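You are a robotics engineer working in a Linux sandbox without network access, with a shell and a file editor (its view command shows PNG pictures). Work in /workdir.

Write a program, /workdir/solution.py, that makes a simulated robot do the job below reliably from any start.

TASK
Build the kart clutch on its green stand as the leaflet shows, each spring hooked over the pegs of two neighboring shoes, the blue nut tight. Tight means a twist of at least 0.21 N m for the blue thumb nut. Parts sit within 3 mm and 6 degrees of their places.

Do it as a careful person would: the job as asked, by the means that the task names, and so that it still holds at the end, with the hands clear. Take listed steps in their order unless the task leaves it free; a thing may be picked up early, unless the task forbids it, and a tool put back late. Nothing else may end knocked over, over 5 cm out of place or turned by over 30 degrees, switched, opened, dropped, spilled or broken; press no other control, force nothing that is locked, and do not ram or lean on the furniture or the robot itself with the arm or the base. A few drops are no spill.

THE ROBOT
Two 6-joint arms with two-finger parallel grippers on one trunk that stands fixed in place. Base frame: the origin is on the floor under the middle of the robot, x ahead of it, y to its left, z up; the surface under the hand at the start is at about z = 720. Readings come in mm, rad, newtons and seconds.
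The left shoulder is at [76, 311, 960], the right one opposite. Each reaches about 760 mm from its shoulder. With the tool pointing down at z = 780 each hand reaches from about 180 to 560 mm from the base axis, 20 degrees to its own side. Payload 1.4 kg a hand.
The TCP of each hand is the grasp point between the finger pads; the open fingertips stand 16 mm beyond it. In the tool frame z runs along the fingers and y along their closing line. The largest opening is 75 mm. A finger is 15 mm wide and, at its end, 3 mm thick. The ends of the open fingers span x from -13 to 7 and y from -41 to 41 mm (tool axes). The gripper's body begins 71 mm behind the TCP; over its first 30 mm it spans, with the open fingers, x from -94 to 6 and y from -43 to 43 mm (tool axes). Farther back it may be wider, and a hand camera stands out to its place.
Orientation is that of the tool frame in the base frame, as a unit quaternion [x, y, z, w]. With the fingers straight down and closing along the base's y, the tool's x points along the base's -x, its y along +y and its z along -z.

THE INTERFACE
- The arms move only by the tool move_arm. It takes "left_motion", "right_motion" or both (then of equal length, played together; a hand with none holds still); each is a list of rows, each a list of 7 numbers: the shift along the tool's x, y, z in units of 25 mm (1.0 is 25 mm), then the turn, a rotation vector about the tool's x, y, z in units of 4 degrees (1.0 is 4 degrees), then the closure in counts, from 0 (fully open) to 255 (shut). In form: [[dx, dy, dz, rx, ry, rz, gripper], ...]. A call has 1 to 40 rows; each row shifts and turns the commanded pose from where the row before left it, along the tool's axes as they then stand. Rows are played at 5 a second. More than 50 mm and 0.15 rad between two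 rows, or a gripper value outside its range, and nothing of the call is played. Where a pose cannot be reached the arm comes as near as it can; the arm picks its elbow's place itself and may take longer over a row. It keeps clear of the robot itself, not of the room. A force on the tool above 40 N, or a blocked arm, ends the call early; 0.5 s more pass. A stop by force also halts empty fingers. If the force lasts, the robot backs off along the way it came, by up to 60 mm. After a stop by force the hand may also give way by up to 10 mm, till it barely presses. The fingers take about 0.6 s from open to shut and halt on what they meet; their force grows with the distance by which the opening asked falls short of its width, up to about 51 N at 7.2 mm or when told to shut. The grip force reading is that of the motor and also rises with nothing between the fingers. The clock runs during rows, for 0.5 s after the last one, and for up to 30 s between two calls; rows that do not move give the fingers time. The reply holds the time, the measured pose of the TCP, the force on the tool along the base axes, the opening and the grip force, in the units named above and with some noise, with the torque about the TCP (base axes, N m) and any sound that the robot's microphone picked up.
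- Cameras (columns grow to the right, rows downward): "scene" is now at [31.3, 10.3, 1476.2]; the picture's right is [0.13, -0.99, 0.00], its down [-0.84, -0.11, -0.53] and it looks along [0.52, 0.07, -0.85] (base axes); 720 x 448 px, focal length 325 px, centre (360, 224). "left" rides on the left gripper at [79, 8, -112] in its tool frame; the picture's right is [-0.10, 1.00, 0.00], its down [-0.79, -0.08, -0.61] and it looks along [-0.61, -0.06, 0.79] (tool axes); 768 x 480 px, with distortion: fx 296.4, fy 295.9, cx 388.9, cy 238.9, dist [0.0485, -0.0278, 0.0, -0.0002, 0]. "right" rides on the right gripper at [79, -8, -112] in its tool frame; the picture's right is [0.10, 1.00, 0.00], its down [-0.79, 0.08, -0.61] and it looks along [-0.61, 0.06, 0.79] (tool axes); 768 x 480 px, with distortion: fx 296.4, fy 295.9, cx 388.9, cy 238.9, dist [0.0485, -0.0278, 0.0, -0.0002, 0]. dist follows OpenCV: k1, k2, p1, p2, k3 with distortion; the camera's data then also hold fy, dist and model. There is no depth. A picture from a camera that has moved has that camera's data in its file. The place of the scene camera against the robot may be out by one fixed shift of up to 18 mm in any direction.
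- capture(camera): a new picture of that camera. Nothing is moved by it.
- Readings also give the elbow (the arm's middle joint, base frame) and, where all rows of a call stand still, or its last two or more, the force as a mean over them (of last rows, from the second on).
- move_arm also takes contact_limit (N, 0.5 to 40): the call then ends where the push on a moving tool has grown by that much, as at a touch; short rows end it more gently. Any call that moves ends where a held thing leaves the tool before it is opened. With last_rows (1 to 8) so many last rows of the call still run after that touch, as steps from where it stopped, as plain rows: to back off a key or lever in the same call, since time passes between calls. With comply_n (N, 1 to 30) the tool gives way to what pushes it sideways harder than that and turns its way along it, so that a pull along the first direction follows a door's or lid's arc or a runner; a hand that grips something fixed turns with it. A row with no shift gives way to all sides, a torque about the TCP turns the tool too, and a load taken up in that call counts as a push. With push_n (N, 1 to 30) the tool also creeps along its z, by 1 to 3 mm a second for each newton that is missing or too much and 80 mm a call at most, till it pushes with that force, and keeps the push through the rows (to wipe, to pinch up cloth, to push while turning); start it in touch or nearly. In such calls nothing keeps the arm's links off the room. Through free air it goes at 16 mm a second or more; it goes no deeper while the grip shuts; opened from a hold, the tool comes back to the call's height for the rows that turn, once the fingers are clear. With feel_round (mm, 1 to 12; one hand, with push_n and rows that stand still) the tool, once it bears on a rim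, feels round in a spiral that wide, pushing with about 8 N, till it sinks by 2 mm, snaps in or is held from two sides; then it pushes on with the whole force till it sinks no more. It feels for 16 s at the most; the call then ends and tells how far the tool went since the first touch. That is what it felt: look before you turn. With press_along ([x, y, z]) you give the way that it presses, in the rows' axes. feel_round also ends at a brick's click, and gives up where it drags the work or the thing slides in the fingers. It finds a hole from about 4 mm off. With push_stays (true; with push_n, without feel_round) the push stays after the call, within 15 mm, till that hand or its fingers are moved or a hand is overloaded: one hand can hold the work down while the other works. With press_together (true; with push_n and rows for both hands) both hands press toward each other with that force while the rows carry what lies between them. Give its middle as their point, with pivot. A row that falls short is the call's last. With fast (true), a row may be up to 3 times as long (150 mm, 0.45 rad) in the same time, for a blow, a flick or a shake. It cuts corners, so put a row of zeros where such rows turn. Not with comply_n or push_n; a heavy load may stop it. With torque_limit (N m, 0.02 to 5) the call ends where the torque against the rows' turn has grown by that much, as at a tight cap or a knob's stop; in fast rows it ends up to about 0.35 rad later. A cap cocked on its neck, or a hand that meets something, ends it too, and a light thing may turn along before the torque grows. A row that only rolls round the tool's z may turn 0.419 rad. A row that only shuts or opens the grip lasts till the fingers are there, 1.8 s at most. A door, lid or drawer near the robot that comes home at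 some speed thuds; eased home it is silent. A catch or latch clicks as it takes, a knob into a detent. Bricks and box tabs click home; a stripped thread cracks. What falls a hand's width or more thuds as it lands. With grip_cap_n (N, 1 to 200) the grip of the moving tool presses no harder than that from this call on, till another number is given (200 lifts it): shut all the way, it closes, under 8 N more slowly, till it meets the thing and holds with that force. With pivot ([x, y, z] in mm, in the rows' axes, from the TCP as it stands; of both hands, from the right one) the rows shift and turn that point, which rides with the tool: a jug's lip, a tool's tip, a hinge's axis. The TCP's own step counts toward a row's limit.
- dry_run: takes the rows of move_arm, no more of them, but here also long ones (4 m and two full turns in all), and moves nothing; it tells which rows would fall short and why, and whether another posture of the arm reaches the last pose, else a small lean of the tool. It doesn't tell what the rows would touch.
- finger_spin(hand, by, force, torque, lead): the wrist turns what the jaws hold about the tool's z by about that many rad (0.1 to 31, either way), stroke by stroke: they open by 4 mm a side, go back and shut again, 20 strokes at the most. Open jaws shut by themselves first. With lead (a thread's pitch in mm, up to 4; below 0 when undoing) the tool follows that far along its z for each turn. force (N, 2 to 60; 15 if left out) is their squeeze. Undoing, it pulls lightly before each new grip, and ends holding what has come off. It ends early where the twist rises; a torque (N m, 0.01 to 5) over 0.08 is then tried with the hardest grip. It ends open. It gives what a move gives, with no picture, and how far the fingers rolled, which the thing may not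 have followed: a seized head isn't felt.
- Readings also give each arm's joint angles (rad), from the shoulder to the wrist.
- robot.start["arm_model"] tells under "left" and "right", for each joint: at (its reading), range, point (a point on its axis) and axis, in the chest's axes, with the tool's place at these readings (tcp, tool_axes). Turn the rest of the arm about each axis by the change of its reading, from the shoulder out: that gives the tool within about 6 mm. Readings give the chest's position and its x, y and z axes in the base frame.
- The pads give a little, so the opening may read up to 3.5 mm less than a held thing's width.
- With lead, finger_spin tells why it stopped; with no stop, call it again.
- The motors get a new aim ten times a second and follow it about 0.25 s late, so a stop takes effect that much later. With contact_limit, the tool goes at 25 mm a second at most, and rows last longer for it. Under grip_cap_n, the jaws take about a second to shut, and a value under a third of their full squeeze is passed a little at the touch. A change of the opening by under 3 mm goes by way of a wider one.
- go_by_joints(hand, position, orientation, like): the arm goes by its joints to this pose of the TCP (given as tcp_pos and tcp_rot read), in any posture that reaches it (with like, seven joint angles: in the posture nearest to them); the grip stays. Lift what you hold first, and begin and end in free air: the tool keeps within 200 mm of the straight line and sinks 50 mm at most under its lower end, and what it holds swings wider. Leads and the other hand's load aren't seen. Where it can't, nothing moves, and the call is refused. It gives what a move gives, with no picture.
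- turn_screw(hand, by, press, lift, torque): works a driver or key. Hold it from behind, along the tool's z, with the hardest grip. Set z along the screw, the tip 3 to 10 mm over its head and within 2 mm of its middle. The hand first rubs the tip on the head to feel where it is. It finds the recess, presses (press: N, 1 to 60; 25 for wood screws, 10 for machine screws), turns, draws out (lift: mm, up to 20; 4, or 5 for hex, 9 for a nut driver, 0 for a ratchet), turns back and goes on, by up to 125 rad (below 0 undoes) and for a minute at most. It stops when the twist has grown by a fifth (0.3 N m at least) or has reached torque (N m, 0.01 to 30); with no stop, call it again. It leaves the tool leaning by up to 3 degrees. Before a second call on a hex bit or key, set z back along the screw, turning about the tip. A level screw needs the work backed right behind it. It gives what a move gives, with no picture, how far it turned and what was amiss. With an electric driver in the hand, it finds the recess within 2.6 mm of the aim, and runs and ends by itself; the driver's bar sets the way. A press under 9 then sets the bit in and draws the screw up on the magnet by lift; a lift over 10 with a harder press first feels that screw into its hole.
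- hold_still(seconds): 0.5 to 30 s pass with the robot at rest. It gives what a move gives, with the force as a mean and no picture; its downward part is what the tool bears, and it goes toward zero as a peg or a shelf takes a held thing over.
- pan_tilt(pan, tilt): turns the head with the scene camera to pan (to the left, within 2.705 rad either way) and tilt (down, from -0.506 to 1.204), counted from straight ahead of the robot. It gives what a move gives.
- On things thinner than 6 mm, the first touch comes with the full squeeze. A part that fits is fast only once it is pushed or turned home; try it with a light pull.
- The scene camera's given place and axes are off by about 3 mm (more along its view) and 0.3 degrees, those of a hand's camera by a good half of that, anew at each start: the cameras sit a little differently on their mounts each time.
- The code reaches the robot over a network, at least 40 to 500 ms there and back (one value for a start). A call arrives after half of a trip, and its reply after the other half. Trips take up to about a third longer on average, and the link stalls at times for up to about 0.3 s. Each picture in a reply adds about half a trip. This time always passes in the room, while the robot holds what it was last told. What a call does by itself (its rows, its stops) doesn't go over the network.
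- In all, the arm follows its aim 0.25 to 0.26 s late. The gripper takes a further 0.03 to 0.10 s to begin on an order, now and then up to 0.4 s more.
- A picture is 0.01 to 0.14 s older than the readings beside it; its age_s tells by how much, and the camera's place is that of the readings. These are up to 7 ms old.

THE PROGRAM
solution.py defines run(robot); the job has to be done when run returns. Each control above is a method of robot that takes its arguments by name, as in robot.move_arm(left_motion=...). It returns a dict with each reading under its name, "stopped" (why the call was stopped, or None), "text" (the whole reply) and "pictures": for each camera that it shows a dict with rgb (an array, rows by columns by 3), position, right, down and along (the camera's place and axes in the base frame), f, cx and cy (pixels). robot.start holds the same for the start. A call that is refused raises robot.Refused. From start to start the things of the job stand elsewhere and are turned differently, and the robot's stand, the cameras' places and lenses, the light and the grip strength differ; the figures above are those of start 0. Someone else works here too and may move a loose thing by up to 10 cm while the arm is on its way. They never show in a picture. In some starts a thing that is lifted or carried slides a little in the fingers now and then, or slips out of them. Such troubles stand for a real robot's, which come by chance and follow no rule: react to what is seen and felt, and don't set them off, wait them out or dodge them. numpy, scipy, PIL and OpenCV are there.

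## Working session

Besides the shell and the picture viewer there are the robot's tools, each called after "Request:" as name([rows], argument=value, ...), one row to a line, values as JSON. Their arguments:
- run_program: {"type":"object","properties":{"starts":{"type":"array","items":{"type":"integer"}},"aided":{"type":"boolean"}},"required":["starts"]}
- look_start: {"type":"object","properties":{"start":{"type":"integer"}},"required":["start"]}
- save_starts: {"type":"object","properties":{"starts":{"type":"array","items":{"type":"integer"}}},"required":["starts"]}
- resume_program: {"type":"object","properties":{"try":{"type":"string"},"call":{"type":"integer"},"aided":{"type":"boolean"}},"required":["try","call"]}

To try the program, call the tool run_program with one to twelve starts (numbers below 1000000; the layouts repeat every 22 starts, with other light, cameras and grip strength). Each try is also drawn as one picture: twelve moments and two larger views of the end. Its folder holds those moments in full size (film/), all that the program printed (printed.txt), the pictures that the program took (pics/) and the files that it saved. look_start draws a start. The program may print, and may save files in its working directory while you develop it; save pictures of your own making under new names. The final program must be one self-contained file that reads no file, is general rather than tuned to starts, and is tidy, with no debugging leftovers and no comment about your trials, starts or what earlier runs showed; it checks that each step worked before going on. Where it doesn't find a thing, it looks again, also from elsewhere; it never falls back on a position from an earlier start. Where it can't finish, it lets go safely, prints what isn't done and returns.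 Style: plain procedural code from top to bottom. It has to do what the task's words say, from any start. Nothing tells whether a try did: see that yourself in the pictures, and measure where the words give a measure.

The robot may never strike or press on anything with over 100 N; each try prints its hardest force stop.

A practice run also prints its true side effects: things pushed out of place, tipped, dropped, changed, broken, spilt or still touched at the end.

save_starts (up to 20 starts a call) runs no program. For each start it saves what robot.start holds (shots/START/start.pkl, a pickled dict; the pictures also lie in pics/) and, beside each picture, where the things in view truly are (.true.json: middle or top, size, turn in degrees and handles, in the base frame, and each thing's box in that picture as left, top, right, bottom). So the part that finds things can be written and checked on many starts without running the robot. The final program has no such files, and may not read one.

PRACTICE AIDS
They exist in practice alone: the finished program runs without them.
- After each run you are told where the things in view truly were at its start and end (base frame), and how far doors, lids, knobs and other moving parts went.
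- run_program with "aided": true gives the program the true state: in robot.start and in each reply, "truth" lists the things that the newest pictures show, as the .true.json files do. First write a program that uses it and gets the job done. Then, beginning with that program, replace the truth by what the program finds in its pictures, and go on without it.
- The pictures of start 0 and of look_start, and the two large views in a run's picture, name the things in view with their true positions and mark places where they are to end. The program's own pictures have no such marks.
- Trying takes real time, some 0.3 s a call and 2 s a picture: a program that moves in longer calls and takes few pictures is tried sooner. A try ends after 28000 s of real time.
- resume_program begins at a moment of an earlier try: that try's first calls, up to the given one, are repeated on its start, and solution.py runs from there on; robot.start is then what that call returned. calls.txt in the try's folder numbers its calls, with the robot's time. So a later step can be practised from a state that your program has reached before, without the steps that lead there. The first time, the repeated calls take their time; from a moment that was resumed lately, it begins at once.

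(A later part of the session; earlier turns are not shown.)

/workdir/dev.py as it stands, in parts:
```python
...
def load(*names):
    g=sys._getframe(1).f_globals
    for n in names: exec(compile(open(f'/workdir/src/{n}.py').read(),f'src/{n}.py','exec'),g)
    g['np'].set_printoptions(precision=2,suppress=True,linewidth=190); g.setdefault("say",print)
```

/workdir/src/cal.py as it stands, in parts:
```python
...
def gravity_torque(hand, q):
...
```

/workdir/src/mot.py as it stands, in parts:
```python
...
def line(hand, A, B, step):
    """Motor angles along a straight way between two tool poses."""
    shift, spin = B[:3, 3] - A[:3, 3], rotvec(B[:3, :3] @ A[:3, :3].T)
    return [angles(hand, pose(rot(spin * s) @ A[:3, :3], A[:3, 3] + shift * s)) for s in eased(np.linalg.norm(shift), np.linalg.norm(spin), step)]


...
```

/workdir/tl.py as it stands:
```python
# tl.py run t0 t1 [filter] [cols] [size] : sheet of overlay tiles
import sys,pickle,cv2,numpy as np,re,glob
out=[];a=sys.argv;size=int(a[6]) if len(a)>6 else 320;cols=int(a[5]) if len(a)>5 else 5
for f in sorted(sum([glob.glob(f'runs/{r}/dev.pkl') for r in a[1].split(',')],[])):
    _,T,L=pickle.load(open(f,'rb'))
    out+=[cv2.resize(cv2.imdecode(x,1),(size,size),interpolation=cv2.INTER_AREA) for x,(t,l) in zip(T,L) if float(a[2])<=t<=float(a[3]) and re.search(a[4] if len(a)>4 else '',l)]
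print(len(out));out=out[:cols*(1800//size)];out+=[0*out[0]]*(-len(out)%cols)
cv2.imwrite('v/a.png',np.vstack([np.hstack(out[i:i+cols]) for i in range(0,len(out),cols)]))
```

```bash
cd /workdir && cat runs/011_start11/log.txt | cut -c1-170
```

```text
  47 mount left [ 1.86 -1.69  3.09] 0.9610007485047264
  86 mount right [-0.78  0.23 -1.13] 0.9625050504553644
  86 calibrated {'left': np.int64(9), 'right': np.int64(9)}
  86 head [ 2.1  -3.49 -9.49] 0.8735561452070975 [3.3, 1.7, 1.0, 0.5, 1.1, 2.4]
 134 flat stand [1.01 1.06 1.22 1.08] 90.59480752330472
 134 # 47 spacer
 134 pick spacer [656.94 225.06 719.61] left w 29.6 tilt 36 way 0 cost 1.5
 146   down [ 0.51 -1.66  2.24]
 148   grip 28.1 29.6 52.1 [ 3.77 -0.8   2.69]
 150   held 0.57 [-2.86 -0.77 -1.73] [-0.16  1.29  0.  ] opening 28.1
 150 # 58 spacer
 150 mount spacer 0 cost 0.2 psi -29
 154   stand 0.71 [463.03  47.91 721.31] [0.64 0.71 1.82] [-0.06 -0.03 -0.04]
 154   held 0.60 [ 1.24 -0.1  -0.59] [-0.19  0.34  0.  ] opening 28.1
 156   stand 0.76 [461.62  48.33 720.15] [-0.26 -1.3  -1.16] [-0.16  0.12 -0.09]
 156   held 0.63 [-0.31  0.1   0.21] [ 0.11 -0.19 -0.  ] opening 28.1
 160   peck [0.7  0.64 3.93] [ 2.   -0.16 -5.02]
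 163   slid [ 1.68 -1.34  3.01] 1
 166   stand 0.67 [462.95  47.95 722.03] [0.14 0.92 1.88] [ 0.23 -0.11  0.11]
 166 # 68 plate
 176 flat plate [1.79 1.31 1.32 1.37] -67.38581903108359
 176 pick plate [289.64 123.49 721.33] left w 27.2 tilt 12 way 45 cost 0.4
 185   down [-1.4   2.15 -0.54]
 186   grip 27.2 27.2 52.2 [-0.48  0.02 -0.63]
 188   held 0.55 [ 0.55 -0.72  0.03] [ 0.01 -0.07 -0.33] opening 27.2
 188 # 83 plate
 188 mount plate 0 cost 0.2 psi -44
 192   stand 0.72 [462.28  48.23 720.68] [-0.42 -0.2  -1.35] [-0.22 -0.25 -0.24]
 192   held 0.58 [-0.04  0.06  0.06] [ 0.27 -0.06 -0.19] opening 27.2
 195   stand 0.76 [461.83  49.14 720.18] [-1.01 -0.36 -0.5 ] [-0.3  -0.33  0.23]
 195   held 0.58 [ 0.09 -0.05 -0.09] [ 0.08 -0.22 -0.15] opening 27.2
 199   peck [ 0.44 -2.27  5.23] [ 0.35 -0.86 -0.46]
 201   push [ 0.03 -0.8  -0.94]
 202   stand 0.75 [462.61  48.63 721.94] [0.74 0.71 1.76] [-0.24 -0.12 -0.14]
 202   held 0.58 [ 0.02 -0.01  0.01] [ 0.01 -0.02  0.07] opening 27.2
 207   peck [ 0.48 -1.11  6.22] [-0.38 -1.25 -2.23]
 208   push [ 0.84 -0.13 -2.57]
 211   slid [ 0.73  0.12 50.38] 0
 215   stand 0.55 [462.73  49.69 721.37] [-1.31 -0.29 -0.57] [ 0.16 -0.37  0.1 ]
 215 # 99 shoe
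 215 pick shoe [409.77 183.35 720.34] left w 30.4 tilt 0 way 180 cost 0.7
 224   down [-0.29 -0.36 -1.04]
 226   grip 30.5 30.4 52.1 [ 1.69 -2.33 -1.5 ]
 228   held 0.76 [-0.3  -0.78  0.49] [-0.06 -1.18 -0.61] opening 30.5
 228 # 110 shoe
 228 mount shoe 3 cost 0.4 psi 1
 234   stand 0.65 [462.77  47.71 719.21] [ 2.32  0.2  -2.16] [-0.01 -0.04 -0.05]
 234   held 0.72 [-0.21  0.13 -0.04] [-0.15 -0.94 -0.48] opening 30.5
 237   stand 0.65 [461.79  46.96 719.39] [ 0.59 -0.88  0.18] [-0.11 -0.19 -0.14]
 237   held 0.70 [-0.39 -0.01  0.61] [-0.13 -0.07  0.33] opening 30.5
 241   peck [0.22 0.52 4.77] [ 0.61 -0.46  1.15]
 243   push [ 0.66 -0.09 -0.  ]
 245   stand 0.69 [461.18  47.13 721.4 ] [-0.15 -0.77  2.01] [ 0.04 -0.16 -0.01]
 245   held 0.68 [-0.14 -0.01  0.24] [-0.13  0.15  0.12] opening 30.5
 248   peck [-0.26  1.83  0.64] [-0.62 -0.3  -1.75]
 250   push [ 0.23  1.24 -0.77]
 254   peck [1.32 0.76 4.46] [ 1.37  0.61 -0.58]
 256   push [ 0.79  0.58 -1.8 ]
 261   peck [0.67 0.36 3.9 ] [ 1.66 -0.81 -0.55]
 262   push [ 2.33 -0.37 -1.52]
 264   stand 0.70 [462.    48.94 721.28] [-1.84  0.84 -0.13] [ 0.03 -0.2   0.22]
 264   held 0.68 [-0.05  0.03  0.12] [-0.11  0.04 -0.09] opening 30.5
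 268   peck [ 0.18 -0.67  3.22] [ 0.07  0.04 -0.81]
 270   push [ 0.07  0.09 -1.52]
 274   peck [-0.03 -0.25  3.39] [ 0.25 -0.78 -0.79]
 276   push [-0.27 -0.81 -2.15]
 281   peck [-1.03  0.11  2.46] [-1.46  0.14 -0.4 ]
 282   push [-0.26  0.52 -2.08]
 284   stand 0.70 [461.82  49.34 720.58] [-0.21 -0.19 -0.7 ] [ 0.04 -0.01 -0.15]
 284   held 0.68 [-0.02  0.01  0.09] [-0.09 -0.12 -0.07] opening 30.5
 288   peck [0.34 0.52 4.27] [-2.42  0.77 -4.26]
 289   slid [-2.34  1.67  1.83] 0
 293   stand 0.55 [462.75  49.24 720.64] [0.06 0.56 0.05] [ 0.39 -0.06  0.03]
 293 # 151 shoe
 293 pick shoe [ 247.88 -216.83  720.86] left w 30.4 tilt 24 way 180 cost 1.2
 305   down [ 1.32 -0.21  1.72]
 306   grip 30.5 30.4 52.0 [ 1.11 -2.88  1.24]
 308   held 0.60 [-3.25 -0.75 -1.53] [-0.02 -0.78  0.27] opening 30.5
 308 # 162 shoe
 308 mount shoe 2 cost 0.4 psi -90
 314   stand 0.57 [463.18  49.52 721.88] [-0.35  0.77  1.24] [ 0.07 -0.12 -0.17]
 314   held 0.73 [ 0.66 -0.07 -0.33] [ 0.09 -0.34 -0.26] opening 30.5
 317   stand 0.58 [461.78  48.29 719.85] [ 0.95 -1.14 -2.03] [-0.18 -0.39  0.36]
 317   held 0.68 [-0.32  0.14  0.12] [ 0.08 -0.43 -0.41] opening 30.5
 322   peck [-1.77  0.49  2.91] [-1.73  1.11 -0.17]
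 323   push [-1.75  1.18 -0.97]
 325   stand 0.61 [463.03  48.52 721.27] [-0.11  0.98  1.42] [ 0.08 -0.29  0.02]
 325   held 0.67 [-0.13 -0.08  0.08] [-0.07 -0.09  0.05] opening 30.5
 329   peck [0.39 1.34 4.39] [-1.66  2.01 -6.57]
 330   slid [-1.33  2.36 -0.15] 0
 334   stand 0.49 [462.11  47.15 721.19] [ 1.15 -0.75 -0.09] [-0.1  -0.48 -0.35]
 334 # 177 shoe
 334 pick shoe [331.99 -36.58 720.42] right w 30.4 tilt 12 way 180 cost 1.4
 355   down [-0.51  1.   -0.43]
 356   grip 30.6 30.4 52.1 [-0.76  0.61 -1.2 ]
 359   held 0.91 [ 0.03 -0.14  0.82] [ 0.04 -0.24 -0.43] opening 30.6
 359 # 189 shoe
 359 mount shoe 0 cost 0.7 psi -269
 362   stand 0.67 [462.35  49.   720.53] [-1.64  0.06 -0.66] [ 0.09 -0.28 -0.03]
 362   held 0.82 [-0.3   0.02  0.11] [ 0.03 -0.39 -0.11] opening 30.6
 365   stand 0.66 [460.04  50.23 719.36] [-0.65 -1.96 -1.16] [-0.23  0.28  0.38]
 365   held 0.83 [ 0.19  0.01 -0.24] [0.07 0.03 0.24] opening 30.6
 369   peck [-1.38 -0.36  2.17] [-1.39 -0.55  0.44]
 371   push [-0.98 -0.66 -0.53]
 372   stand 0.73 [462.4   49.79 721.22] [0.63 2.14 1.85] [-0.03  0.45 -0.24]
 372   held 0.81 [-0.03 -0.03 -0.05] [-0.05 -0.03 -0.06] opening 30.6
 376   peck [-1.91 -0.48  1.97] [-1.33  0.31 -0.77]
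 378   push [-1.04 -0.01 -1.96]
 383   peck [-0.65 -0.46  3.82] [-2.05 -0.36 -0.28]
 384   push [-2.07 -0.21 -2.74]
 386   slid [-1.6   0.   10.68] 0
 389   stand 0.63 [461.8   49.46 720.35] [ 0.08 -0.62 -0.87] [-0.01  0.21  0.03]
 389 # 209 shoe
 389 pick shoe [599.75 -91.55 720.56] right w 30.4 tilt 36 way 0 cost 3.8
 398   down [2.16 2.79 1.43]
 400   grip 30.6 30.4 52.3 [2.08 3.37 1.57]
 402   held 0.76 [-2.55 -0.13 -1.67] [-0.15 -0.44 -1.66] opening 30.6
 402 # 220 shoe
 402 mount shoe 1 cost 2.3 psi 2
 406   stand 0.47 [462.73  51.05 720.52] [-1.63  0.41  0.17] [0.49 0.17 0.1 ]
 406   held 0.74 [-0.03 -0.09 -0.15] [-0.02 -0.23 -0.28] opening 30.6
 410   stand 0.42 [461.39  49.94 720.56] [ 1.01 -1.02  0.03] [0.18 0.08 0.29]
 410   held 0.68 [-0.66 -0.14  0.53] [-0.11 -0.22  0.09] opening 30.6
 415   peck [-0.84  1.83  6.23] [2.23 3.28 0.13]
 416   push [ 1.34  0.98 -1.79]
 418   stand 0.38 [461.66  49.84 721.83] [0.05 0.39 1.27] [ 0.05  0.02 -0.16]
 418   held 0.60 [-0.24 -0.09  0.14] [0.03 0.09 0.03] opening 30.6
 422   peck [-0.14  0.03  6.6 ] [ 1.56  3.06 -1.17]
 424   push [ 0.76  2.71 -2.67]
 425   slid [ 4.75  4.67 11.17] 0
 428   stand 0.33 [461.81  49.07 722.03] [0.99 0.13 0.2 ] [0.07 0.23 0.47]
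 428 # 236 weight
 428 pick weight [266.17 -36.13 720.09] left w 8.8 tilt 12 way 300 cost 1.1
 453   down [ 1.09 -0.48  2.12]
 454   grip 7.6 8.8 51.8 [ 1.73 -1.87  1.15]
 456   held 0.70 [-0.71 -0.78  0.1 ] [0.02 0.42 0.  ] opening 7.6
 456 # 248 weight
 456 mount weight 1 cost 0.7 psi 1
 461   stand 0.39 [462.07  49.82 719.  ] [-1.06  0.27 -3.04] [ 0.06 -0.07 -0.38]
 461   held 0.73 [-0.46 -0.47  0.25] [0.04 0.28 0.  ] opening 7.6
 464   stand 0.37 [460.93  49.28 719.16] [ 0.49 -1.13  0.16] [ 0.05 -0.1  -0.02]
 464   held 0.82 [0.09 0.49 0.03] [-0.01  0.3   0.  ] opening 7.6
 469   peck [-2.37  1.34  0.96] [-1.42  0.21 -6.17]
 470   slid [-0.95 -1.35  4.66] 3
 473   stand 0.34 [461.55  49.68 720.75] [-0.52  0.74  1.59] [-0.07 -0.23  0.1 ]
 473 # 258 weight
 473 pick weight [447.03 -50.76 719.75] right w 8.8 tilt 24 way 30 cost 1.3
 496   down [1.39 0.58 0.8 ]
 498   grip 7.6 8.8 51.7 [1.65 0.93 0.4 ]
 500   held 0.87 [0.51 0.02 0.01] [ 0.02  0.04 -0.  ] opening 7.6
 500 # 270 weight
 500 mount weight 3 cost 0.6 psi 31
 504   stand 0.50 [462.01  49.47 719.24] [ 0.48  0.06 -1.52] [ 0.32  0.03 -0.19]
 504   held 0.85 [ 0.05  0.16 -0.05] [ 0.04 -0.04 -0.  ] opening 7.6
 507   stand 0.52 [462.81  49.81 718.2 ] [-0.07  0.84 -1.03] [ 0.28  0.28 -0.17]
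 507   held 0.79 [-0.2  -0.17  0.16] [ 0.01  0.08 -0.  ] opening 7.6
 512   peck [-0.2   0.71  4.22] [ 0.09  0.08 -5.71]
 513   slid [ 1.05 -0.63  3.78] 3
 516   stand 0.46 [463.42  49.73 718.86] [0.28 0.65 0.65] [ 0.25  0.47 -0.3 ]
 516 # 280 weight
 516 pick weight [ 696.74 -251.25  719.76] right w 8.8 tilt 45 way 0 cost 2.4
 528   down [0.86 1.92 1.08]
 530   grip 8.1 8.8 51.8 [2.18 1.99 1.87]
 532   held 0.87 [-4.7  -0.6  -0.05] [-0.09  0.02  0.  ] opening 7.8
 532 # 291 weight
 532 mount weight 0 cost 0.6 psi 45
 536   stand 0.30 [462.21  49.61 718.96] [-0.44 -1.07  0.11] [ 0.11 -0.06  0.62]
 536   held 0.88 [-0.14  0.19  0.1 ] [-0.08 -0.18  0.  ] opening 7.8
 540   stand 0.46 [462.01  49.58 719.62] [ 0.19 -0.61  0.66] [0.51 0.09 0.15]
 540   held 0.87 [ 0.16  0.27 -0.23] [0.03 0.07 0.  ] opening 7.8
 545   peck [0.96 4.33 7.63] [6.03 7.69 4.76]
 547   push [ 4.9   6.14 -0.01]
 549   stand 0.35 [463.    49.88 720.33] [-0.45  1.61  0.71] [-0.09 -0.07 -0.35]
 549   held 0.93 [ 0.09 -0.06 -0.03] [-0.03  0.01  0.  ] opening 7.8
 554   peck [0.59 3.59 6.64] [5.96 6.93 3.19]
 556   push [3.66 6.24 0.26]
 561   peck [-0.05  4.19  6.24] [ 3.88  6.09 -0.43]
 563   push [ 3.17  4.91 -2.08]
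 569   peck [1.61 3.37 5.68] [ 3.81  3.73 -0.56]
 570   push [ 2.57  3.25 -2.74]
 572   slid [ 2.45  4.71 13.68] 3
 575   stand 0.37 [463.22  52.18 719.25] [-2.35 -0.31 -1.08] [ 0.45 -0.12  0.23]
 575 # 315 weight
 575 pick weight [ 701.88 -330.05  719.86] right w 8.8 tilt 45 way 0 cost 2.4
 586   down [ 0.1  -0.59  0.44]
 588   grip 7.9 8.8 52.3 [2.8  0.29 2.12]
 590   held 0.88 [-3.65 -0.37  0.06] [-0.07  0.11  0.  ] opening 7.9
 590 # 326 weight
 590 mount weight 2 cost 1.0 psi 46
 595   stand 0.41 [463.25  50.95 720.56] [1.37 0.5  1.31] [-0.02  0.01  0.68]
 595   held 0.92 [ 0.18  0.13 -0.1 ] [-0.02 -0.03  0.  ] opening 7.9
 598   stand 0.27 [463.66  50.25 719.78] [ 0.69  0.5  -0.78] [-0.13 -0.01 -0.1 ]
 598   held 0.89 [-0.81 -0.01  0.24] [-0.03 -0.08  0.  ] opening 7.9
 603   peck [-1.2   1.92  2.51] [2.23 5.38 0.46]
 605   push [ 1.53  4.74 -1.09]
 606   stand 0.29 [462.58  49.09 720.77] [ 1.49 -1.1   0.99] [-0.14  0.33 -0.43]
 606   held 0.89 [ 0.39  0.17 -0.13] [ 0.01 -0.01  0.  ] opening 7.9
 611   peck [-0.94  1.52  5.24] [ 3.13  3.44 -1.09]
 613   push [ 2.01  2.96 -2.67]
 614   slid [ 2.59  3.58 14.05] 6
 617   stand 0.32 [461.66  47.65 722.02] [ 1.47 -0.98  1.25] [-0.11  0.36 -0.43]
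 617 # 342 spring
 617 pick spring [ 480.95 -243.24  731.44] right w 7.1 tilt 24 way 180 cost 1.6
 631   down [-0.07 -0.79 -1.47]
 632   grip 6.6 7.1 52.1 [ 0.08 -1.13 -1.35]
 634   held 0.77 [ 0.82  0.03 -0.01] [ 0.01  0.03 -0.09] opening 6.6
 634 # 353 spring
 634 mount spring 0 cost 0.3 psi 46
 641   stand 0.39 [461.55  48.43 720.5 ] [-1.12 -0.36 -1.52] [ 0.14  0.05 -0.25]
 641   held 0.78 [ 0.57  0.   -0.36] [ 0.   -0.06 -0.24] opening 6.6
 644   stand 0.43 [461.1   49.12 719.45] [-0.56 -0.48 -1.05] [0.18 0.18 0.49]
 644   held 0.77 [-0.01  0.07 -0.03] [ 0.01 -0.26  0.09] opening 6.6
 649   peck [1.65 1.1  9.55] [3.66 1.2  7.76]
 652   push [4.27 0.73 5.29]
 653   stand 0.44 [461.41  49.82 720.79] [-0.64  0.33  1.33] [0.17 0.23 0.24]
 653   held 0.69 [ 0.24 -0.01 -0.04] [ 0.01 -0.06 -0.14] opening 6.6
 658   peck [-0.06  1.51  6.3 ] [1.35 2.73 3.36]
 660   push [ 0.87  2.82 -0.7 ]
 665   peck [0.44 0.78 5.09] [ 1.73  0.62 -1.12]
 666   push [ 1.1  -0.09 -2.38]
 671   peck [-0.54  0.28  4.48] [ 0.59  0.7  -0.05]
 673   push [ 0.73  0.99 -2.55]
 674   slid [0.58 0.28 2.12] 0
 677   stand 0.36 [462.02  48.81 720.64] [ 1.01  0.58 -0.15] [ 0.18  0.21 -0.08]
 677 # 377 spring
 677 pick spring [ 432.21 -256.58  731.44] right w 7.1 tilt 12 way 180 cost 2.0
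 690   down [-2.25 -1.29 -0.55]
 692   grip 7.0 7.1 51.9 [ 1.68 -0.69 -1.79]
 694   held 0.83 [0.88 0.19 0.41] [-0.01 -0.72  0.18] opening 7.0
 694 # 388 spring
 694 mount spring 3 cost 1.3 psi -44
 697   stand 0.32 [462.24  49.26 721.14] [-0.69  0.47  0.48] [-0.04 -0.03  0.3 ]
 697   held 0.76 [-0.2   0.01  0.3 ] [ 0.01 -0.24  0.25] opening 7.0
 701   stand 0.37 [461.82  48.49 720.16] [ 0.76 -0.56 -1.02] [ 0.08 -0.06 -0.72]
 701   held 0.71 [ 0.02 -0.36  0.  ] [-0.02 -0.36 -0.62] opening 7.0
 706   peck [0.27 1.83 4.1 ] [0.04 1.36 1.53]
 707   push [-0.26  1.48 -0.29]
 709   stand 0.44 [460.98  48.34 721.13] [ 0.03 -0.59  0.89] [-0.16 -0.22 -0.25]
 709   held 0.68 [ 0.08  0.18 -0.14] [-0.02  0.04  0.47] opening 7.0
 713   peck [1.24 0.23 4.22] [ 1.05  1.18 -0.86]
 715   push [ 1.26  1.01 -0.84]
 720   peck [0.85 0.29 6.15] [ 1.3   0.2  -0.21]
 721   push [ 0.58 -0.27 -2.19]
 726   peck [-0.02 -1.16  2.78] [-0.06 -0.4  -1.11]
 728   push [-0.42 -0.36 -2.49]
 729   stand 0.37 [460.01  50.75 722.44] [-1.6  -1.17  1.15] [0.06 0.46 0.49]
 729   held 0.68 [ 0.08 -0.04 -0.08] [-0.01 -0.02 -0.19] opening 7.0
 734   peck [ 0.98 -0.35  5.43] [ 1.55 -0.63 -1.43]
 735   push [ 0.44 -1.3  -2.71]
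 736   slid [ 0.76 -1.27  1.5 ] 0
 740   stand 0.37 [460.22  49.62 723.13] [0.83 0.2  0.38] [ 0.09 -0.04 -0.1 ]
 740 # 417 spring
 740 pick spring [ 527.04 -227.36  731.79] right w 7.1 tilt 24 way 180 cost 2.2
 750   down [-1.9   0.95 -1.62]
 751   grip 6.9 7.1 52.0 [ 0.34  2.36 -3.11]
 754   held 0.75 [3.1  0.01 0.14] [ 0.01 -0.37 -0.46] opening 6.9
 754 # 428 spring
 754 mount spring 2 cost 0.2 psi 47
 760   stand 0.29 [459.47  49.95 723.83] [ 0.22 -0.57  0.07] [-0.02  0.09  0.01]
 760   held 0.76 [ 0.14  0.05 -0.05] [-0.01 -0.07 -0.07] opening 6.9
 763   stand 0.25 [459.47  49.95 723.83] [-0.59  0.41 -0.87] [-0.11 -0.04  0.67]
 763   held 0.77 [ 0.04  0.05 -0.19] [ 0.01 -0.25 -0.06] opening 6.9
 768   peck [-1.04 -0.47  5.22] [-0.11 -1.4  -4.76]
 769   slid [ 0.27 -0.6  -2.  ] 0
 772   stand 0.25 [459.47  49.95 723.83] [ 0.13  0.66 -0.36] [ 0.05 -0.11  0.94]
 772 # 438 spring
 772 pick spring [ 576.71 -213.23  732.22] right w 7.1 tilt -12 way 0 cost 4.9
 784   down [-0.24  1.3  -1.08]
 785   grip 7.4 7.1 52.1 [-0.5   0.37 -2.6 ]
 788   held 0.77 [-0.85 -0.08 -0.01] [ 0.01  0.25 -0.47] opening 7.4
 788 # 449 spring
 788 relay spring inf
 798   set down [-0.94 -1.15  0.58]
 801 # 454 spring
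 801 pick spring [ 359.05 -126.14  720.  ] left w 7.1 tilt 24 way 0 cost 1.7
 820   down [-0.62  2.21  0.98]
 821   grip 6.7 7.1 51.7 [ 0.25 -0.59  1.02]
 823   held 0.68 [-1.   -0.73  0.1 ] [ 0.   -0.53 -0.48] opening 6.7
 823 # 466 spring
 823 relay spring inf
 834   set down [-0.98 -0.52  0.05]
 836 # 471 spring
 836 pick spring [419.04 429.49 720.  ] left w 7.1 tilt 24 way 0 cost 1.6
 843   down [-7.   -1.5   1.01]
 845   grip 6.8 7.1 51.9 [-0.77 -0.2   0.98]
 847   held 0.53 [6.72 0.24 0.46] [-0.   -0.69  2.07] opening 6.8
 847 # 482 spring
 847 mount spring 1 cost 0.4 psi -48
 852   stand 0.26 [458.64  51.46 725.9 ] [-0.77 -0.65  0.81] [-0.07 -0.01 -0.06]
 852   held 0.55 [-0.17 -0.06  0.12] [ 0.   -0.28 -0.28] opening 6.8
 855   stand 0.24 [458.64  51.46 725.9 ] [-0.6  -0.56  1.15] [-0.   -0.01  0.21]
 855   held 0.58 [-0.7  -0.76  0.15] [ 0.01 -0.34 -1.79] opening 6.8
 860   peck [0.99 1.19 5.85] [ 1.11  1.99 -3.85]
 861   slid [ 4.79 -0.38  0.38] 0
 864   stand 0.25 [458.43  52.96 728.77] [ 0.21 -0.02  0.33] [-0.01  0.03 -0.29]
 864 # 492 bush
 864 pick bush [379.16 274.99 719.79] left w 24.7 tilt 12 way 0 cost 0.5
 875   down [-2.05 -0.25 -1.25]
 876   grip 24.2 24.7 52.3 [-1.68  0.1  -1.17]
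 878   held 0.72 [ 2.59 -0.98 -0.32] [ 0.14 -1.6   0.  ] opening 24.2
 878 # 503 bush
 878 mount bush 0 cost 0.3 psi -27
 882   stand 0.24 [458.43  52.96 728.77] [-0.13 -1.35  0.53] [ 0.01 -0.    0.37]
 882   held 0.67 [ 0.28 -0.24 -0.23] [ 0.05 -0.14  0.  ] opening 24.2
 885   stand 0.22 [458.43  52.96 728.77] [-0.21  0.22  0.75] [-0.01 -0.01  0.01]
 885   held 0.67 [-0.06  0.19  0.06] [ 0.12 -0.15  0.  ] opening 24.2
 890   peck [1.38 2.36 7.73] [ 1.74  2.55 -1.83]
 892   push [ 1.22  2.66 -5.29]
 894   slid [ 0.65  2.31 32.21] 0
 897   stand 0.23 [458.43  52.96 728.77] [ 0.5  -0.04 -0.67] [ 0.02  0.04 -0.22]
 897 # 514 guard
 897 pick guard [517.64 322.58 719.69] left w 32.6 tilt 12 way 0 cost 0.4
 908   down [-1.03  0.85  0.73]
 910   grip 33.0 32.6 51.9 [-0.35  0.87 -0.58]
 912   held 0.59 [ 0.59 -0.72 -0.36] [ 0.17  0.17 -0.  ] opening 33.0
 912 # 525 guard
 912 mount guard 0 cost 0.2 psi -27
 916   stand 0.32 [457.45  55.6  733.85] [ 0.65 -0.58 -0.18] [ 0.    0.01 -0.2 ]
 916   held 0.66 [-0.19  0.05  0.24] [ 0.23  0.05 -0.  ] opening 33.0
 919   stand 0.23 [457.45  55.6  733.85] [ 0.36 -0.22  0.65] [0.01 0.02 0.01]
 919   held 0.68 [-0.03 -0.02  0.01] [ 0.12 -0.09  0.  ] opening 33.0
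 924   peck [1.75 1.79 8.33] [ 1.47  1.33 -0.79]
 926   push [ -2.18   3.7  -14.26]
 927   slid [ 2.04  1.66 13.24] 0
 930   stand 0.12 [457.45  55.6  733.85] [ 0.07 -0.18 -0.5 ] [ 0.01  0.01 -0.03]
 930 # 536 drum
 930 pick drum [650.86  36.59 719.38] left w 41 tilt 45 way 315 cost 2.0
 941   down [-0.48 -3.39  1.66]
 943   grip 39.2 41 52.1 [ 2.43 -0.18  2.72]
 946   held 0.20 [-1.99 -0.93 -0.39] [0.01 0.12 0.26] opening 39.2
 946 # 547 drum
 946 mount drum 0 cost 0.1 psi -14
 950   stand 0.00 [457.45  55.6  733.85] [0. 0. 0.] [0. 0. 0.]
 950   held 0.48 [-3.5  -1.   -1.88] [-0.22  0.53 -0.09] opening 39.2
 954   stand 0.36 [455.9   63.59 744.32] [-1.48 -1.13 -0.68] [-0.01  0.06 -0.  ]
 954   held 0.50 [ 0.14 -0.11 -0.25] [-0.04 -0.6  -1.24] opening 39.2
 962   peck [10.77  3.1  36.54] [ 8.97  5.24 24.95]
 964   push [-8.2  17.02  3.5 ]
 966   stand 0.16 [455.9   63.59 744.32] [0.08 2.38 1.09] [-0.02 -0.02  0.  ]
 966   held 0.50 [-0.04 -0.05  0.1 ] [ 0.06 -0.22 -0.5 ] opening 39.2
 973   peck [11.48  4.47 36.69] [ 9.19  6.27 24.37]
 975   push [-8.76 16.29  3.01]
 982   peck [ 9.83  6.19 35.74] [ 8.2   6.84 23.  ]
 984   push [-10.37  18.42   0.91]
 991   peck [ 9.69  6.64 33.6 ] [ 8.65  6.24 22.63]
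 993   push [-10.96  18.48   1.44]
 995   stand 0.20 [455.9   63.59 744.32] [ 0.51  0.34 -0.45] [-0.01  0.07 -0.05]
 995   held 0.51 [ 0.05  0.05 -0.09] [0.01 0.08 0.54] opening 39.2
1001   peck [ 8.46  6.3  33.76] [ 8.64  7.97 22.52]
1003   push [-12.1   17.69  -0.18]
1010   peck [ 7.34  7.37 34.29] [ 7.07  8.5  20.81]
1011   push [-13.54  18.5   -2.82]
1012   slid [ 5.82  8.33 24.68] 0
1015   stand 0.19 [455.9   63.59 744.32] [ 0.18 -1.37  0.56] [0.02 0.02 0.01]
1015 # 580 washer
1015 pick washer [ 519.05 -279.27  733.58] right w 29.4 tilt 12 way 0 cost 4.1
1033   down [-2.07  2.28 -1.55]
1034   grip 28.0 29.4 52.6 [-1.13  1.09 -2.81]
1036   held 0.74 [ 4.13  0.14 -0.91] [ 0.21  0.75 -0.  ] opening 28.0
1036 # 592 washer
1036 relay washer inf
1046   set down [-1.08 -0.35 -1.09]
1048 # 597 washer
1048 pick washer [388.91 -80.36 720.  ] left w 29.4 tilt 51 way 270 cost 3.7
1068   down [-3.69  5.59 -0.63]
1070   grip 28.0 29.4 51.9 [-0.02 -0.72  0.06]
1072   held 0.67 [-1.21 -1.12  0.4 ] [-0.   -0.28  0.  ] opening 28.0
1072 # 609 washer
1072 mount washer 0 cost 0.4 psi -13
1076   stand 0.17 [455.9   63.59 744.32] [0.84 0.62 0.11] [ 0.01 -0.02  0.  ]
1076   held 0.70 [ 0.02  0.19 -0.12] [ 0.09  0.75 -0.  ] opening 28.0
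1081   stand 0.16 [455.9   63.59 744.32] [ 0.07 -1.38 -0.32] [0.01 0.01 0.02]
1081   held 0.77 [ 0.51 -0.07 -0.18] [ 0.13 -0.32 -0.  ] opening 28.0
1085   peck [2.35 4.17 2.43] [ 2.92  2.74 -5.68]
1086   slid [ 2.41  4.04 -4.45] 0
1089   stand 0.14 [455.9   63.59 744.32] [-0.44 -1.1   0.96] [0.01 0.1  0.02]
1089 # 619 nut
1089 end, cpu 129
```

```bash
cd /workdir && cat runs/011_start2/log.txt | cut -c1-170; ls runs/011_start2 runs/011_start2/film start0/pics
```

```text
  43 mount left [ 1.19 -1.45 -0.1 ] 0.9649498075344117
  79 mount right [-1.01 -0.16 -2.52] 0.9739108431860385
  79 calibrated {'left': np.int64(9), 'right': np.int64(9)}
  79 head [-20.75  -1.81   0.52] -1.4123408844512955 [3.6, 1.5, 2.0, 1.9, 3.0, 0.9]
 123 flat stand [1.06 1.02 1.23 1.19] 89.08460239234375
 123 # 46 spacer
 123 pick spacer [344.31 400.04 719.57] left w 29.6 tilt 0 way 15 cost 0.4
 134   down [-1.81 -1.13  1.45]
 136   grip 28.6 29.6 50.0 [-1.38 -0.53  1.43]
 137   held 0.65 [ 0.75  0.42 -0.33] [ 0.04 -0.07 -0.  ] opening 28.6
 137 # 57 spacer
 137 mount spacer 0 cost 0.3 psi -31
 142   stand 0.74 [444.81  92.65 720.24] [ 1.97 -0.76  0.35] [-0.14 -0.24 -0.32]
 142   held 0.59 [-0.09  0.09  0.16] [-0.03 -0.23 -0.  ] opening 28.6
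 144   stand 0.74 [444.68  92.77 720.44] [ 0.12 -0.07  0.2 ] [-0.19 -0.01 -0.21]
 144   held 0.54 [-0.17 -0.05  0.51] [ 0.05  0.76 -0.  ] opening 28.6
 148   peck [ 1.78 -0.65  6.69] [ 0.68  0.44 -7.29]
 150   slid [0.47 0.08 4.58] 1
 153   stand 0.69 [444.39  94.24 721.4 ] [-1.52 -0.14  0.96] [-0.38 -0.07  0.26]
 153 # 67 plate
 163 flat plate [1.22 1.25 1.42 1.71] 122.84117978175973
 163 pick plate [305.37  23.6  721.58] left w 27.2 tilt 0 way 345 cost 0.7
 173   down [-1.58  2.09  0.55]
 174   grip 26.8 27.2 49.8 [-0.55 -0.12 -0.27]
 176   held 0.53 [0.72 0.51 0.15] [0.04 0.06 0.25] opening 26.8
 176 # 82 plate
 176 mount plate 0 cost 0.4 psi -106
 182   stand 0.75 [445.03  93.72 717.74] [ 0.31  0.22 -3.66] [ 0.03 -0.26 -0.07]
 182   held 0.59 [ 0.01 -0.08 -0.31] [-0.08 -0.33  0.18] opening 26.8
 184   stand 0.63 [444.8   93.61 717.1 ] [ 0.17 -0.05 -0.65] [-0.14 -0.2   1.08]
 184   held 0.59 [ 0.01  0.   -0.05] [-0.03 -0.15 -0.04] opening 26.8
 188   peck [ 0.95 -0.35  5.7 ] [ 0.34 -1.1  -5.97]
 191   slid [-0.13 -1.72  3.34] 0
 194   stand 0.58 [445.06  93.57 720.8 ] [-0.2   0.25  3.7 ] [-0.13 -0.43 -0.42]
 194 # 92 shoe
 194 pick shoe [415.   -10.37 720.43] left w 30.4 tilt 12 way 180 cost 0.5
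 204   down [ 1.02 -0.2   0.85]
 205   grip 30.5 30.4 50.2 [1.07 0.21 0.33]
 207   held 0.67 [-0.74  0.51 -0.39] [-0.01 -1.04 -0.91] opening 30.5
 207 # 103 shoe
 207 mount shoe 3 cost 0.2 psi 0
 210   stand 0.65 [447.2   94.25 721.16] [-0.2   1.97  0.36] [ 0.03  0.04 -0.51]
 210   held 0.71 [0.22 0.04 0.1 ] [-0.11 -0.85 -0.21] opening 30.5
 212   stand 0.68 [446.48  94.91 719.94] [-0.63 -0.89 -1.21] [ 0.17  0.05 -0.01]
 212   held 0.65 [ 0.02  0.01 -0.26] [-0.03  0.2  -0.26] opening 30.5
 216   peck [ 0.88 -1.96  4.2 ] [ 0.23 -2.17 -0.35]
 218   push [ 0.25 -1.92 -1.14]
 219   stand 0.73 [446.59  94.16 720.67] [0.74 0.03 0.73] [ 0.26  0.05 -0.05]
 219   held 0.65 [ 0.09  0.02 -0.12] [-0.05  0.13  0.02] opening 30.5
 223   peck [-0.98 -0.57  5.68] [-1.43  0.16 -0.58]
 224   push [-1.68 -0.32 -1.88]
 229   peck [-0.01 -0.85  4.4 ] [-0.31 -0.62 -2.36]
 230   push [-1.48 -0.54 -2.54]
 232   slid [-0.8  -0.9  10.81] 0
 235   stand 0.54 [446.38  94.3  720.68] [-0.12 -0.11  0.01] [ 0.16  0.06 -0.06]
 235 # 123 shoe
 235 pick shoe [ 287.5  -142.44  719.82] left w 30.4 tilt 12 way 180 cost 0.9
 242 STOP left None t: 242.5
left_tcp_pos: [291.7, -151.7, 774.8]
left_tcp_rot: [0.102, 0.987, -0.043, 0.118]
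left_ft_force: [0.7, -1.0, 1.7]
left_wrist_torque: [0.1, 0.01, 0.01]
left_opening: 39.9
left_grasp_force: 0.0
left_joint angles: [1.08, 1.026, 0.0, 1.098, 0.81, 1.717, 0.859]
left_elbow: [177.8, 80.9, 1098.6]
l
 242   down [ 0.79 -1.42 15.15]
 244   grip 0.1 30.4 38.4 [-0.91  0.72 10.74]
 245 Traceback (most recent call last):
  File "solution.py", line 1580, in run
    try: real_run(robot)
         ~~~~~~~~^^^^^^^
  File "solution.py", line 1526, in run
    advance(this)
    ~~~~~~~^^^^^^
  File "solution.py", line 1507, in advance
    pick(plan, seats)
    ~~~~^^^^^^^^^^^^^
  File "solution.py", line 1391, in pick
    raise Setback("the fingers missed the %s" % part.kind)
<run_path>.Setback: the fingers missed the shoe

 245 end, cpu 45
runs/011_start2:
calls.pkl
calls.txt
dev.pkl
film
film.png
log.txt
pics
printed.txt
solution.py

runs/011_start2/film:
00_0s.png
01_16s.png
02_36s.png
03_52s.png
04_66s.png
05_90s.png
06_118s.png
07_146s.png
08_168s.png
09_192s.png
10_229s.png
11_245s.png

start0/pics:
000_left.json
000_left.png
000_right.json
000_right.png
000_scene.json
000_scene.png
```

```bash
cd /workdir && python3 tl.py '011_start11' 186 430 'stand' 4 480; python3 - <<'E'
import pickle
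C,D=pickle.load(open('/workdir/runs/011_start2/calls.pkl','rb'))
for c in C[-6:]:
    print(c[0],c[1],c[3].get('stopped'),c[3].get('text','')[-420:] if c[1]!='capture' else '')
E
```

```text
22
128 capture None 
129 move_arm None  -0.002]
right_ft_force: [-0.3, -0.1, 0.3]
right_wrist_torque: [-0.04, -0.01, 0.0]
right_opening: 74.9
right_grasp_force: 0.0
right_joint angles: [-1.025, 0.311, 0.0, 1.548, 1.29, 1.567, 0.01]
right_elbow: [112.6, -386.1, 1209.7]
left joints allow a turn about the tool's z of: [2.967, 0.0]
chest position: [0.1, -0.0, 960.0]
chest axes: [[1.0, 0.0, 0.0], [0.0, 1.0, 0.0], [0.0, 0.0, 1.0]]
head pan, tilt: [0.101, 0.998]
130 capture None 
131 move_arm None 0.2]
right_mean force: [-0.44, 0.67, 0.19]
right_wrist_torque: [-0.03, 0.02, 0.02]
right_opening: 74.9
right_grasp_force: 0.0
right_joint angles: [-1.025, 0.311, 0.0, 1.548, 1.29, 1.567, 0.01]
right_elbow: [112.6, -386.1, 1209.7]
left joints allow a turn about the tool's z of: [2.967, 0.0]
chest position: [0.1, -0.0, 960.0]
chest axes: [[1.0, 0.0, 0.0], [0.0, 1.0, 0.0], [0.0, 0.0, 1.0]]
head pan, tilt: [0.101, 0.998]
132 capture None 
133 move_arm None .2]
right_mean force: [-0.5, 0.66, -0.23]
right_wrist_torque: [-0.05, -0.01, 0.02]
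right_opening: 74.9
right_grasp_force: 0.1
right_joint angles: [-1.025, 0.311, 0.0, 1.548, 1.29, 1.567, 0.01]
right_elbow: [112.6, -386.1, 1209.7]
left joints allow a turn about the tool's z of: [2.967, 0.0]
chest position: [0.1, -0.0, 960.0]
chest axes: [[1.0, 0.0, 0.0], [0.0, 1.0, 0.0], [0.0, 0.0, 1.0]]
head pan, tilt: [0.101, 0.998]
```

View /workdir/v/a.png

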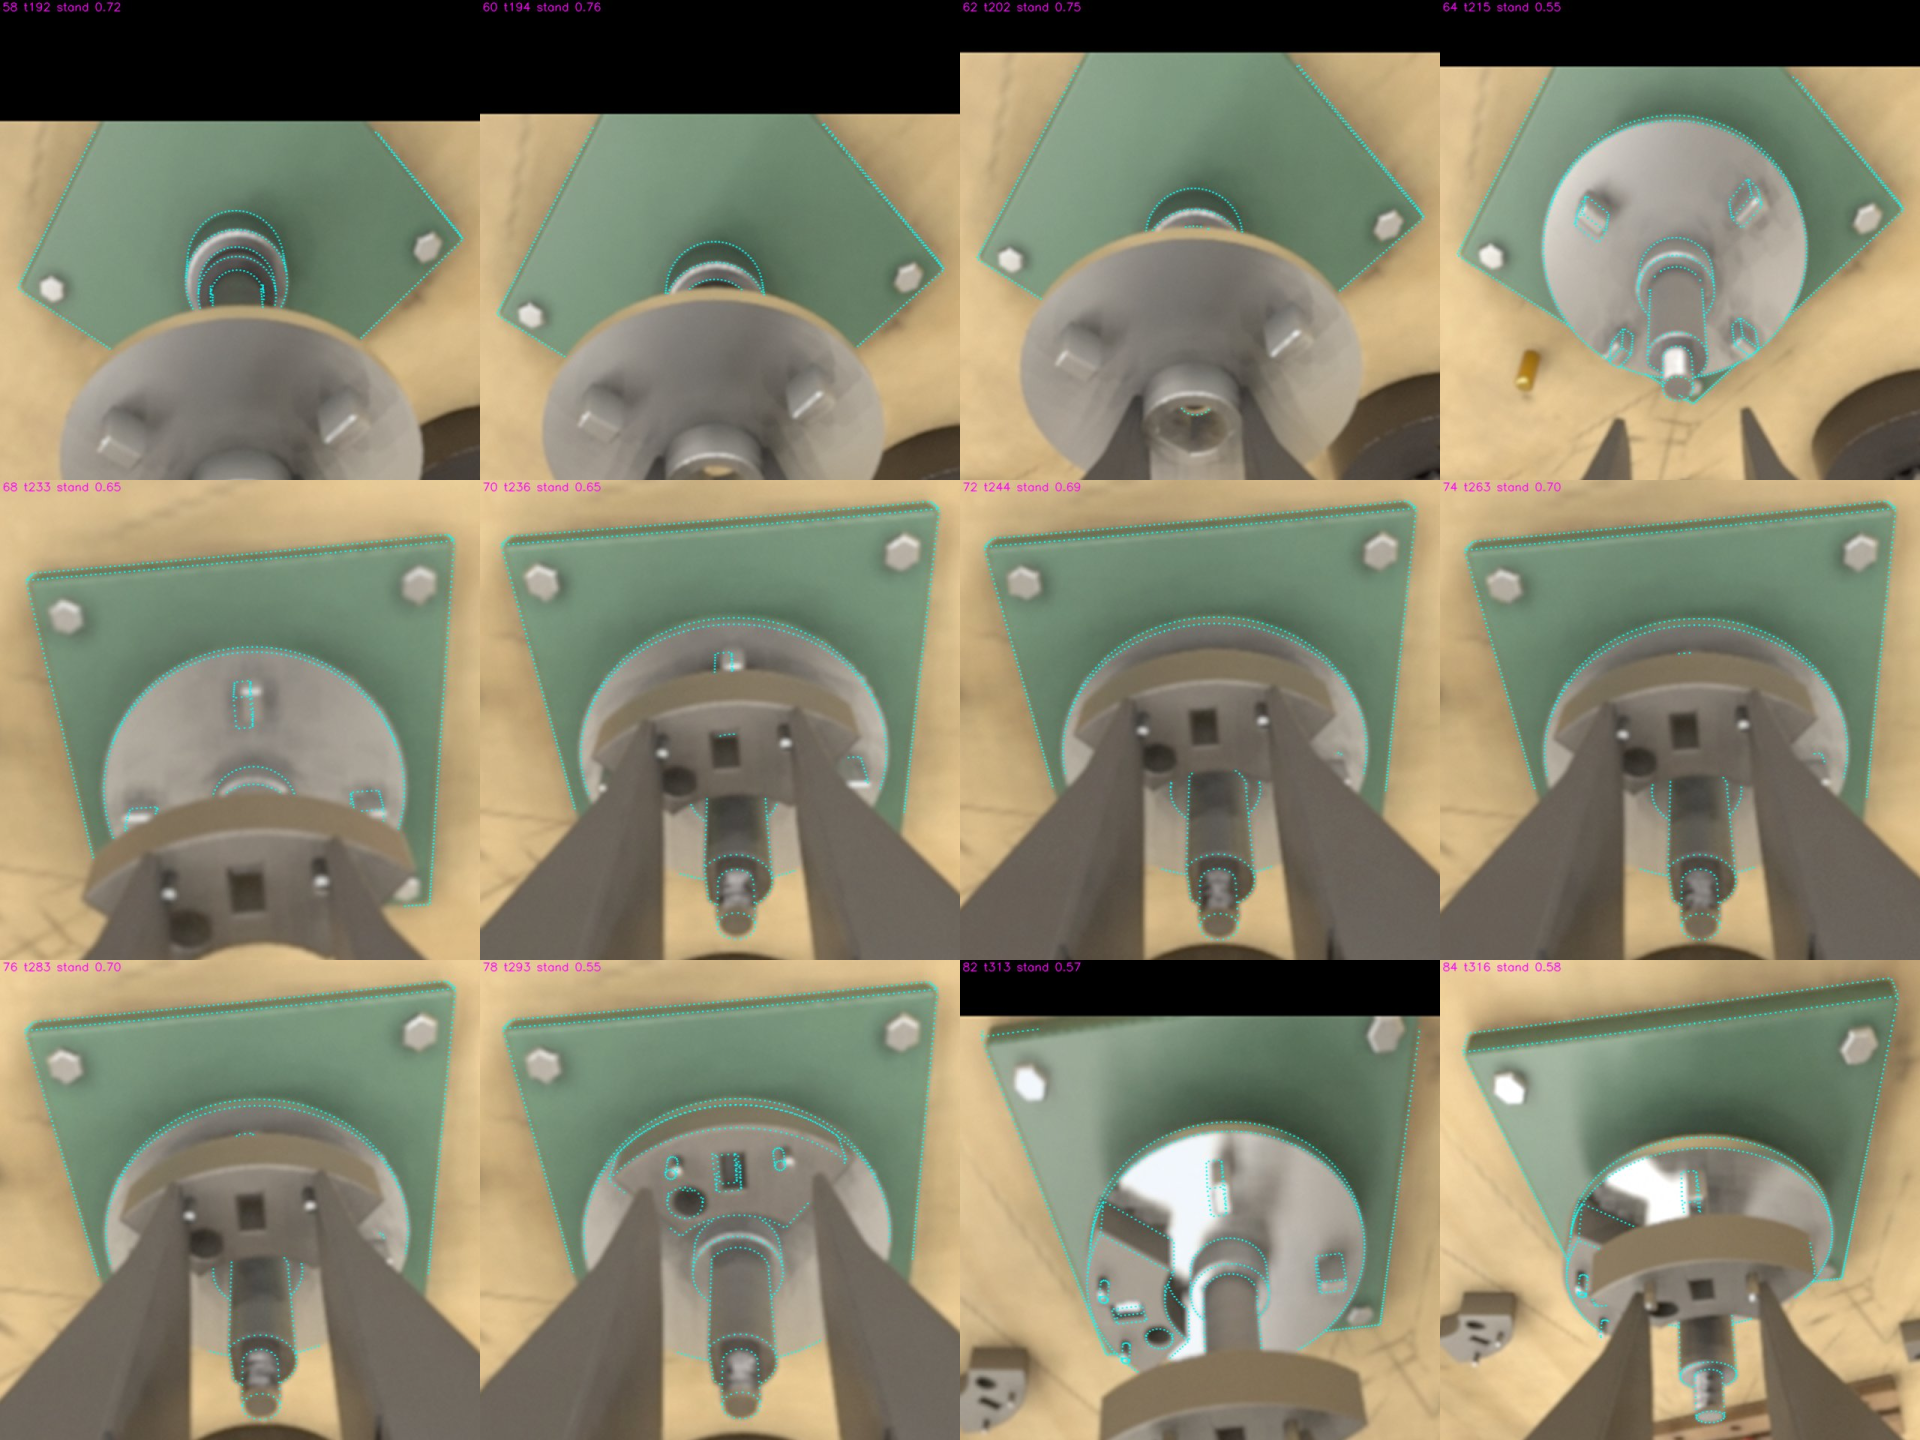

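```bash
cd /workdir && cat dev.py; cat > t34.py <<'E'
import pickle,glob,numpy as np
exec(open('src/kin.py').read());exec(open('src/cal.py').read())
import matplotlib
matplotlib.use('Agg')
import matplotlib.pyplot as plt
fig,ax=plt.subplots(4,6,figsize=(24,14))
for r,(f,hand) in enumerate([('runs/011_start11','left'),('runs/011_start11','right'),('runs/011_start2','left'),('runs/011_start5','left')]):
    C,D=pickle.load(open(f+'/calls.pkl','rb'))
    D=[d for d in D if d[0]==hand and d[8]]
    for j in range(6):
        g=np.array([gravity_torque(hand,d[4])[j] for d in D]);e=np.array([(d[3]-d[4])[j] for d in D])*1e3
        mv=np.array([(d[4]-d[1])[j] for d in D])*1e3; way=np.array([d[5][j] for d in D]); ld=np.array([d[6] for d in D])
        x=g if j else np.array([d[4][0] for d in D])
        ok=ld<1.5
        ax[r,j].scatter(x[ok],e[ok],c=np.where(way>0,'r','b')[ok],s=np.clip(abs(mv),1,40)[ok]);ax[r,j].grid();ax[r,j].set_title(f'{f} {hand} J{j+1}')
plt.tight_layout();plt.savefig('v/a.png',dpi=80)
E
python3 t34.py
```

```text
import pickle,glob,time,sys
def load(*names):
    g=sys._getframe(1).f_globals
    for n in names: exec(compile(open(f'/workdir/src/{n}.py').read(),f'src/{n}.py','exec'),g)
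    g['np'].set_printoptions(precision=2,suppress=True,linewidth=190); g.setdefault("say",print)Traceback (most recent call last):
  File "/workdir/t34.py", line 3, in <module>
    import matplotlib
ModuleNotFoundError: No module named 'matplotlib'
```

```bash
cd /workdir && cat > plot.py <<'E'
import numpy as np,cv2
COL={'r':(0,0,230),'b':(230,80,0),'g':(0,160,0),'k':(0,0,0),'m':(200,0,200),'c':(200,200,0),'y':(0,170,220)}
def panel(series,title='',w=320,h=260,xl=None,yl=None):
    im=np.full((h,w,3),255,np.uint8)
    series=[s for s in series if len(s[0])]
    if not series: return im
    X=np.concatenate([s[0] for s in series]);Y=np.concatenate([s[1] for s in series])
    x0,x1=xl or (X.min()-1e-6,X.max()+1e-6);y0,y1=yl or (Y.min()-1e-6,Y.max()+1e-6)
    f=lambda x,y:(int(38+(x-x0)/(x1-x0)*(w-46)),int(h-18-(y-y0)/(y1-y0)*(h-38)))
    def ticks(a,b):
        s=10**np.floor(np.log10((b-a)/3));s*=[1,2,5,10][int(np.searchsorted([1.6,3.2,7],(b-a)/3/s))];return np.arange(np.ceil(a/s),b/s)*s
    for t in ticks(x0,x1): cv2.line(im,f(t,y0),f(t,y1),(225,)*3);cv2.putText(im,'%g'%round(t,6),(f(t,y0)[0]-8,h-4),0,.35,(0,0,0))
    for t in ticks(y0,y1): cv2.line(im,f(x0,t),f(x1,t),(225,)*3);cv2.putText(im,'%g'%round(t,6),(1,f(x0,t)[1]+3),0,.35,(0,0,0))
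    for s in series:
        c=COL[s[2][0]];P=[f(x,y) for x,y in zip(s[0],s[1])]
        if '-' in s[2]:
            for a,b in zip(P,P[1:]): cv2.line(im,a,b,c,1,cv2.LINE_AA)
        for k,p in enumerate(P): cv2.circle(im,p,int(s[3][k]) if len(s)>3 else 2,c,-1,cv2.LINE_AA)
    cv2.putText(im,title,(40,12),0,.42,(0,0,0));return im
def sheet(P,cols,name='v/a.png'):
    P=list(P);P+=[0*P[0]+255]*(-len(P)%cols);cv2.imwrite(name,np.vstack([np.hstack(P[i:i+cols]) for i in range(0,len(P),cols)]))
E
cat > t34.py <<'E'
import pickle,glob,numpy as np
from plot import *
exec(open('src/kin.py').read());exec(open('src/cal.py').read())
P=[]
for r,(f,hand) in enumerate([('runs/011_start11','left'),('runs/011_start11','right'),('runs/011_start2','left'),('runs/011_start5','left')]):
    C,D=pickle.load(open(f+'/calls.pkl','rb'))
    D=[d for d in D if d[0]==hand and d[8]]
    for j in range(6):
        g=np.array([gravity_torque(hand,d[4])[j] for d in D]);e=np.array([(d[3]-d[4])[j] for d in D])*1e3
        mv=np.array([(d[4]-d[1])[j] for d in D])*1e3; way=np.array([d[5][j] for d in D]); ld=np.array([d[6] for d in D])
        x=g if j else np.array([d[4][0] for d in D])
        ok=ld<1.5;s=np.where(abs(mv)>30,3,np.where(abs(mv)>6,2,1))
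        P.append(panel([(x[m],e[m],c,s[m]) for c,m in (('r',ok&(way>0)),('b',ok&(way<0)))],f'{f[5:]} {hand} J{j+1}'))
sheet(P,6)
E
python3 t34.py
```

```text
(no output)
```

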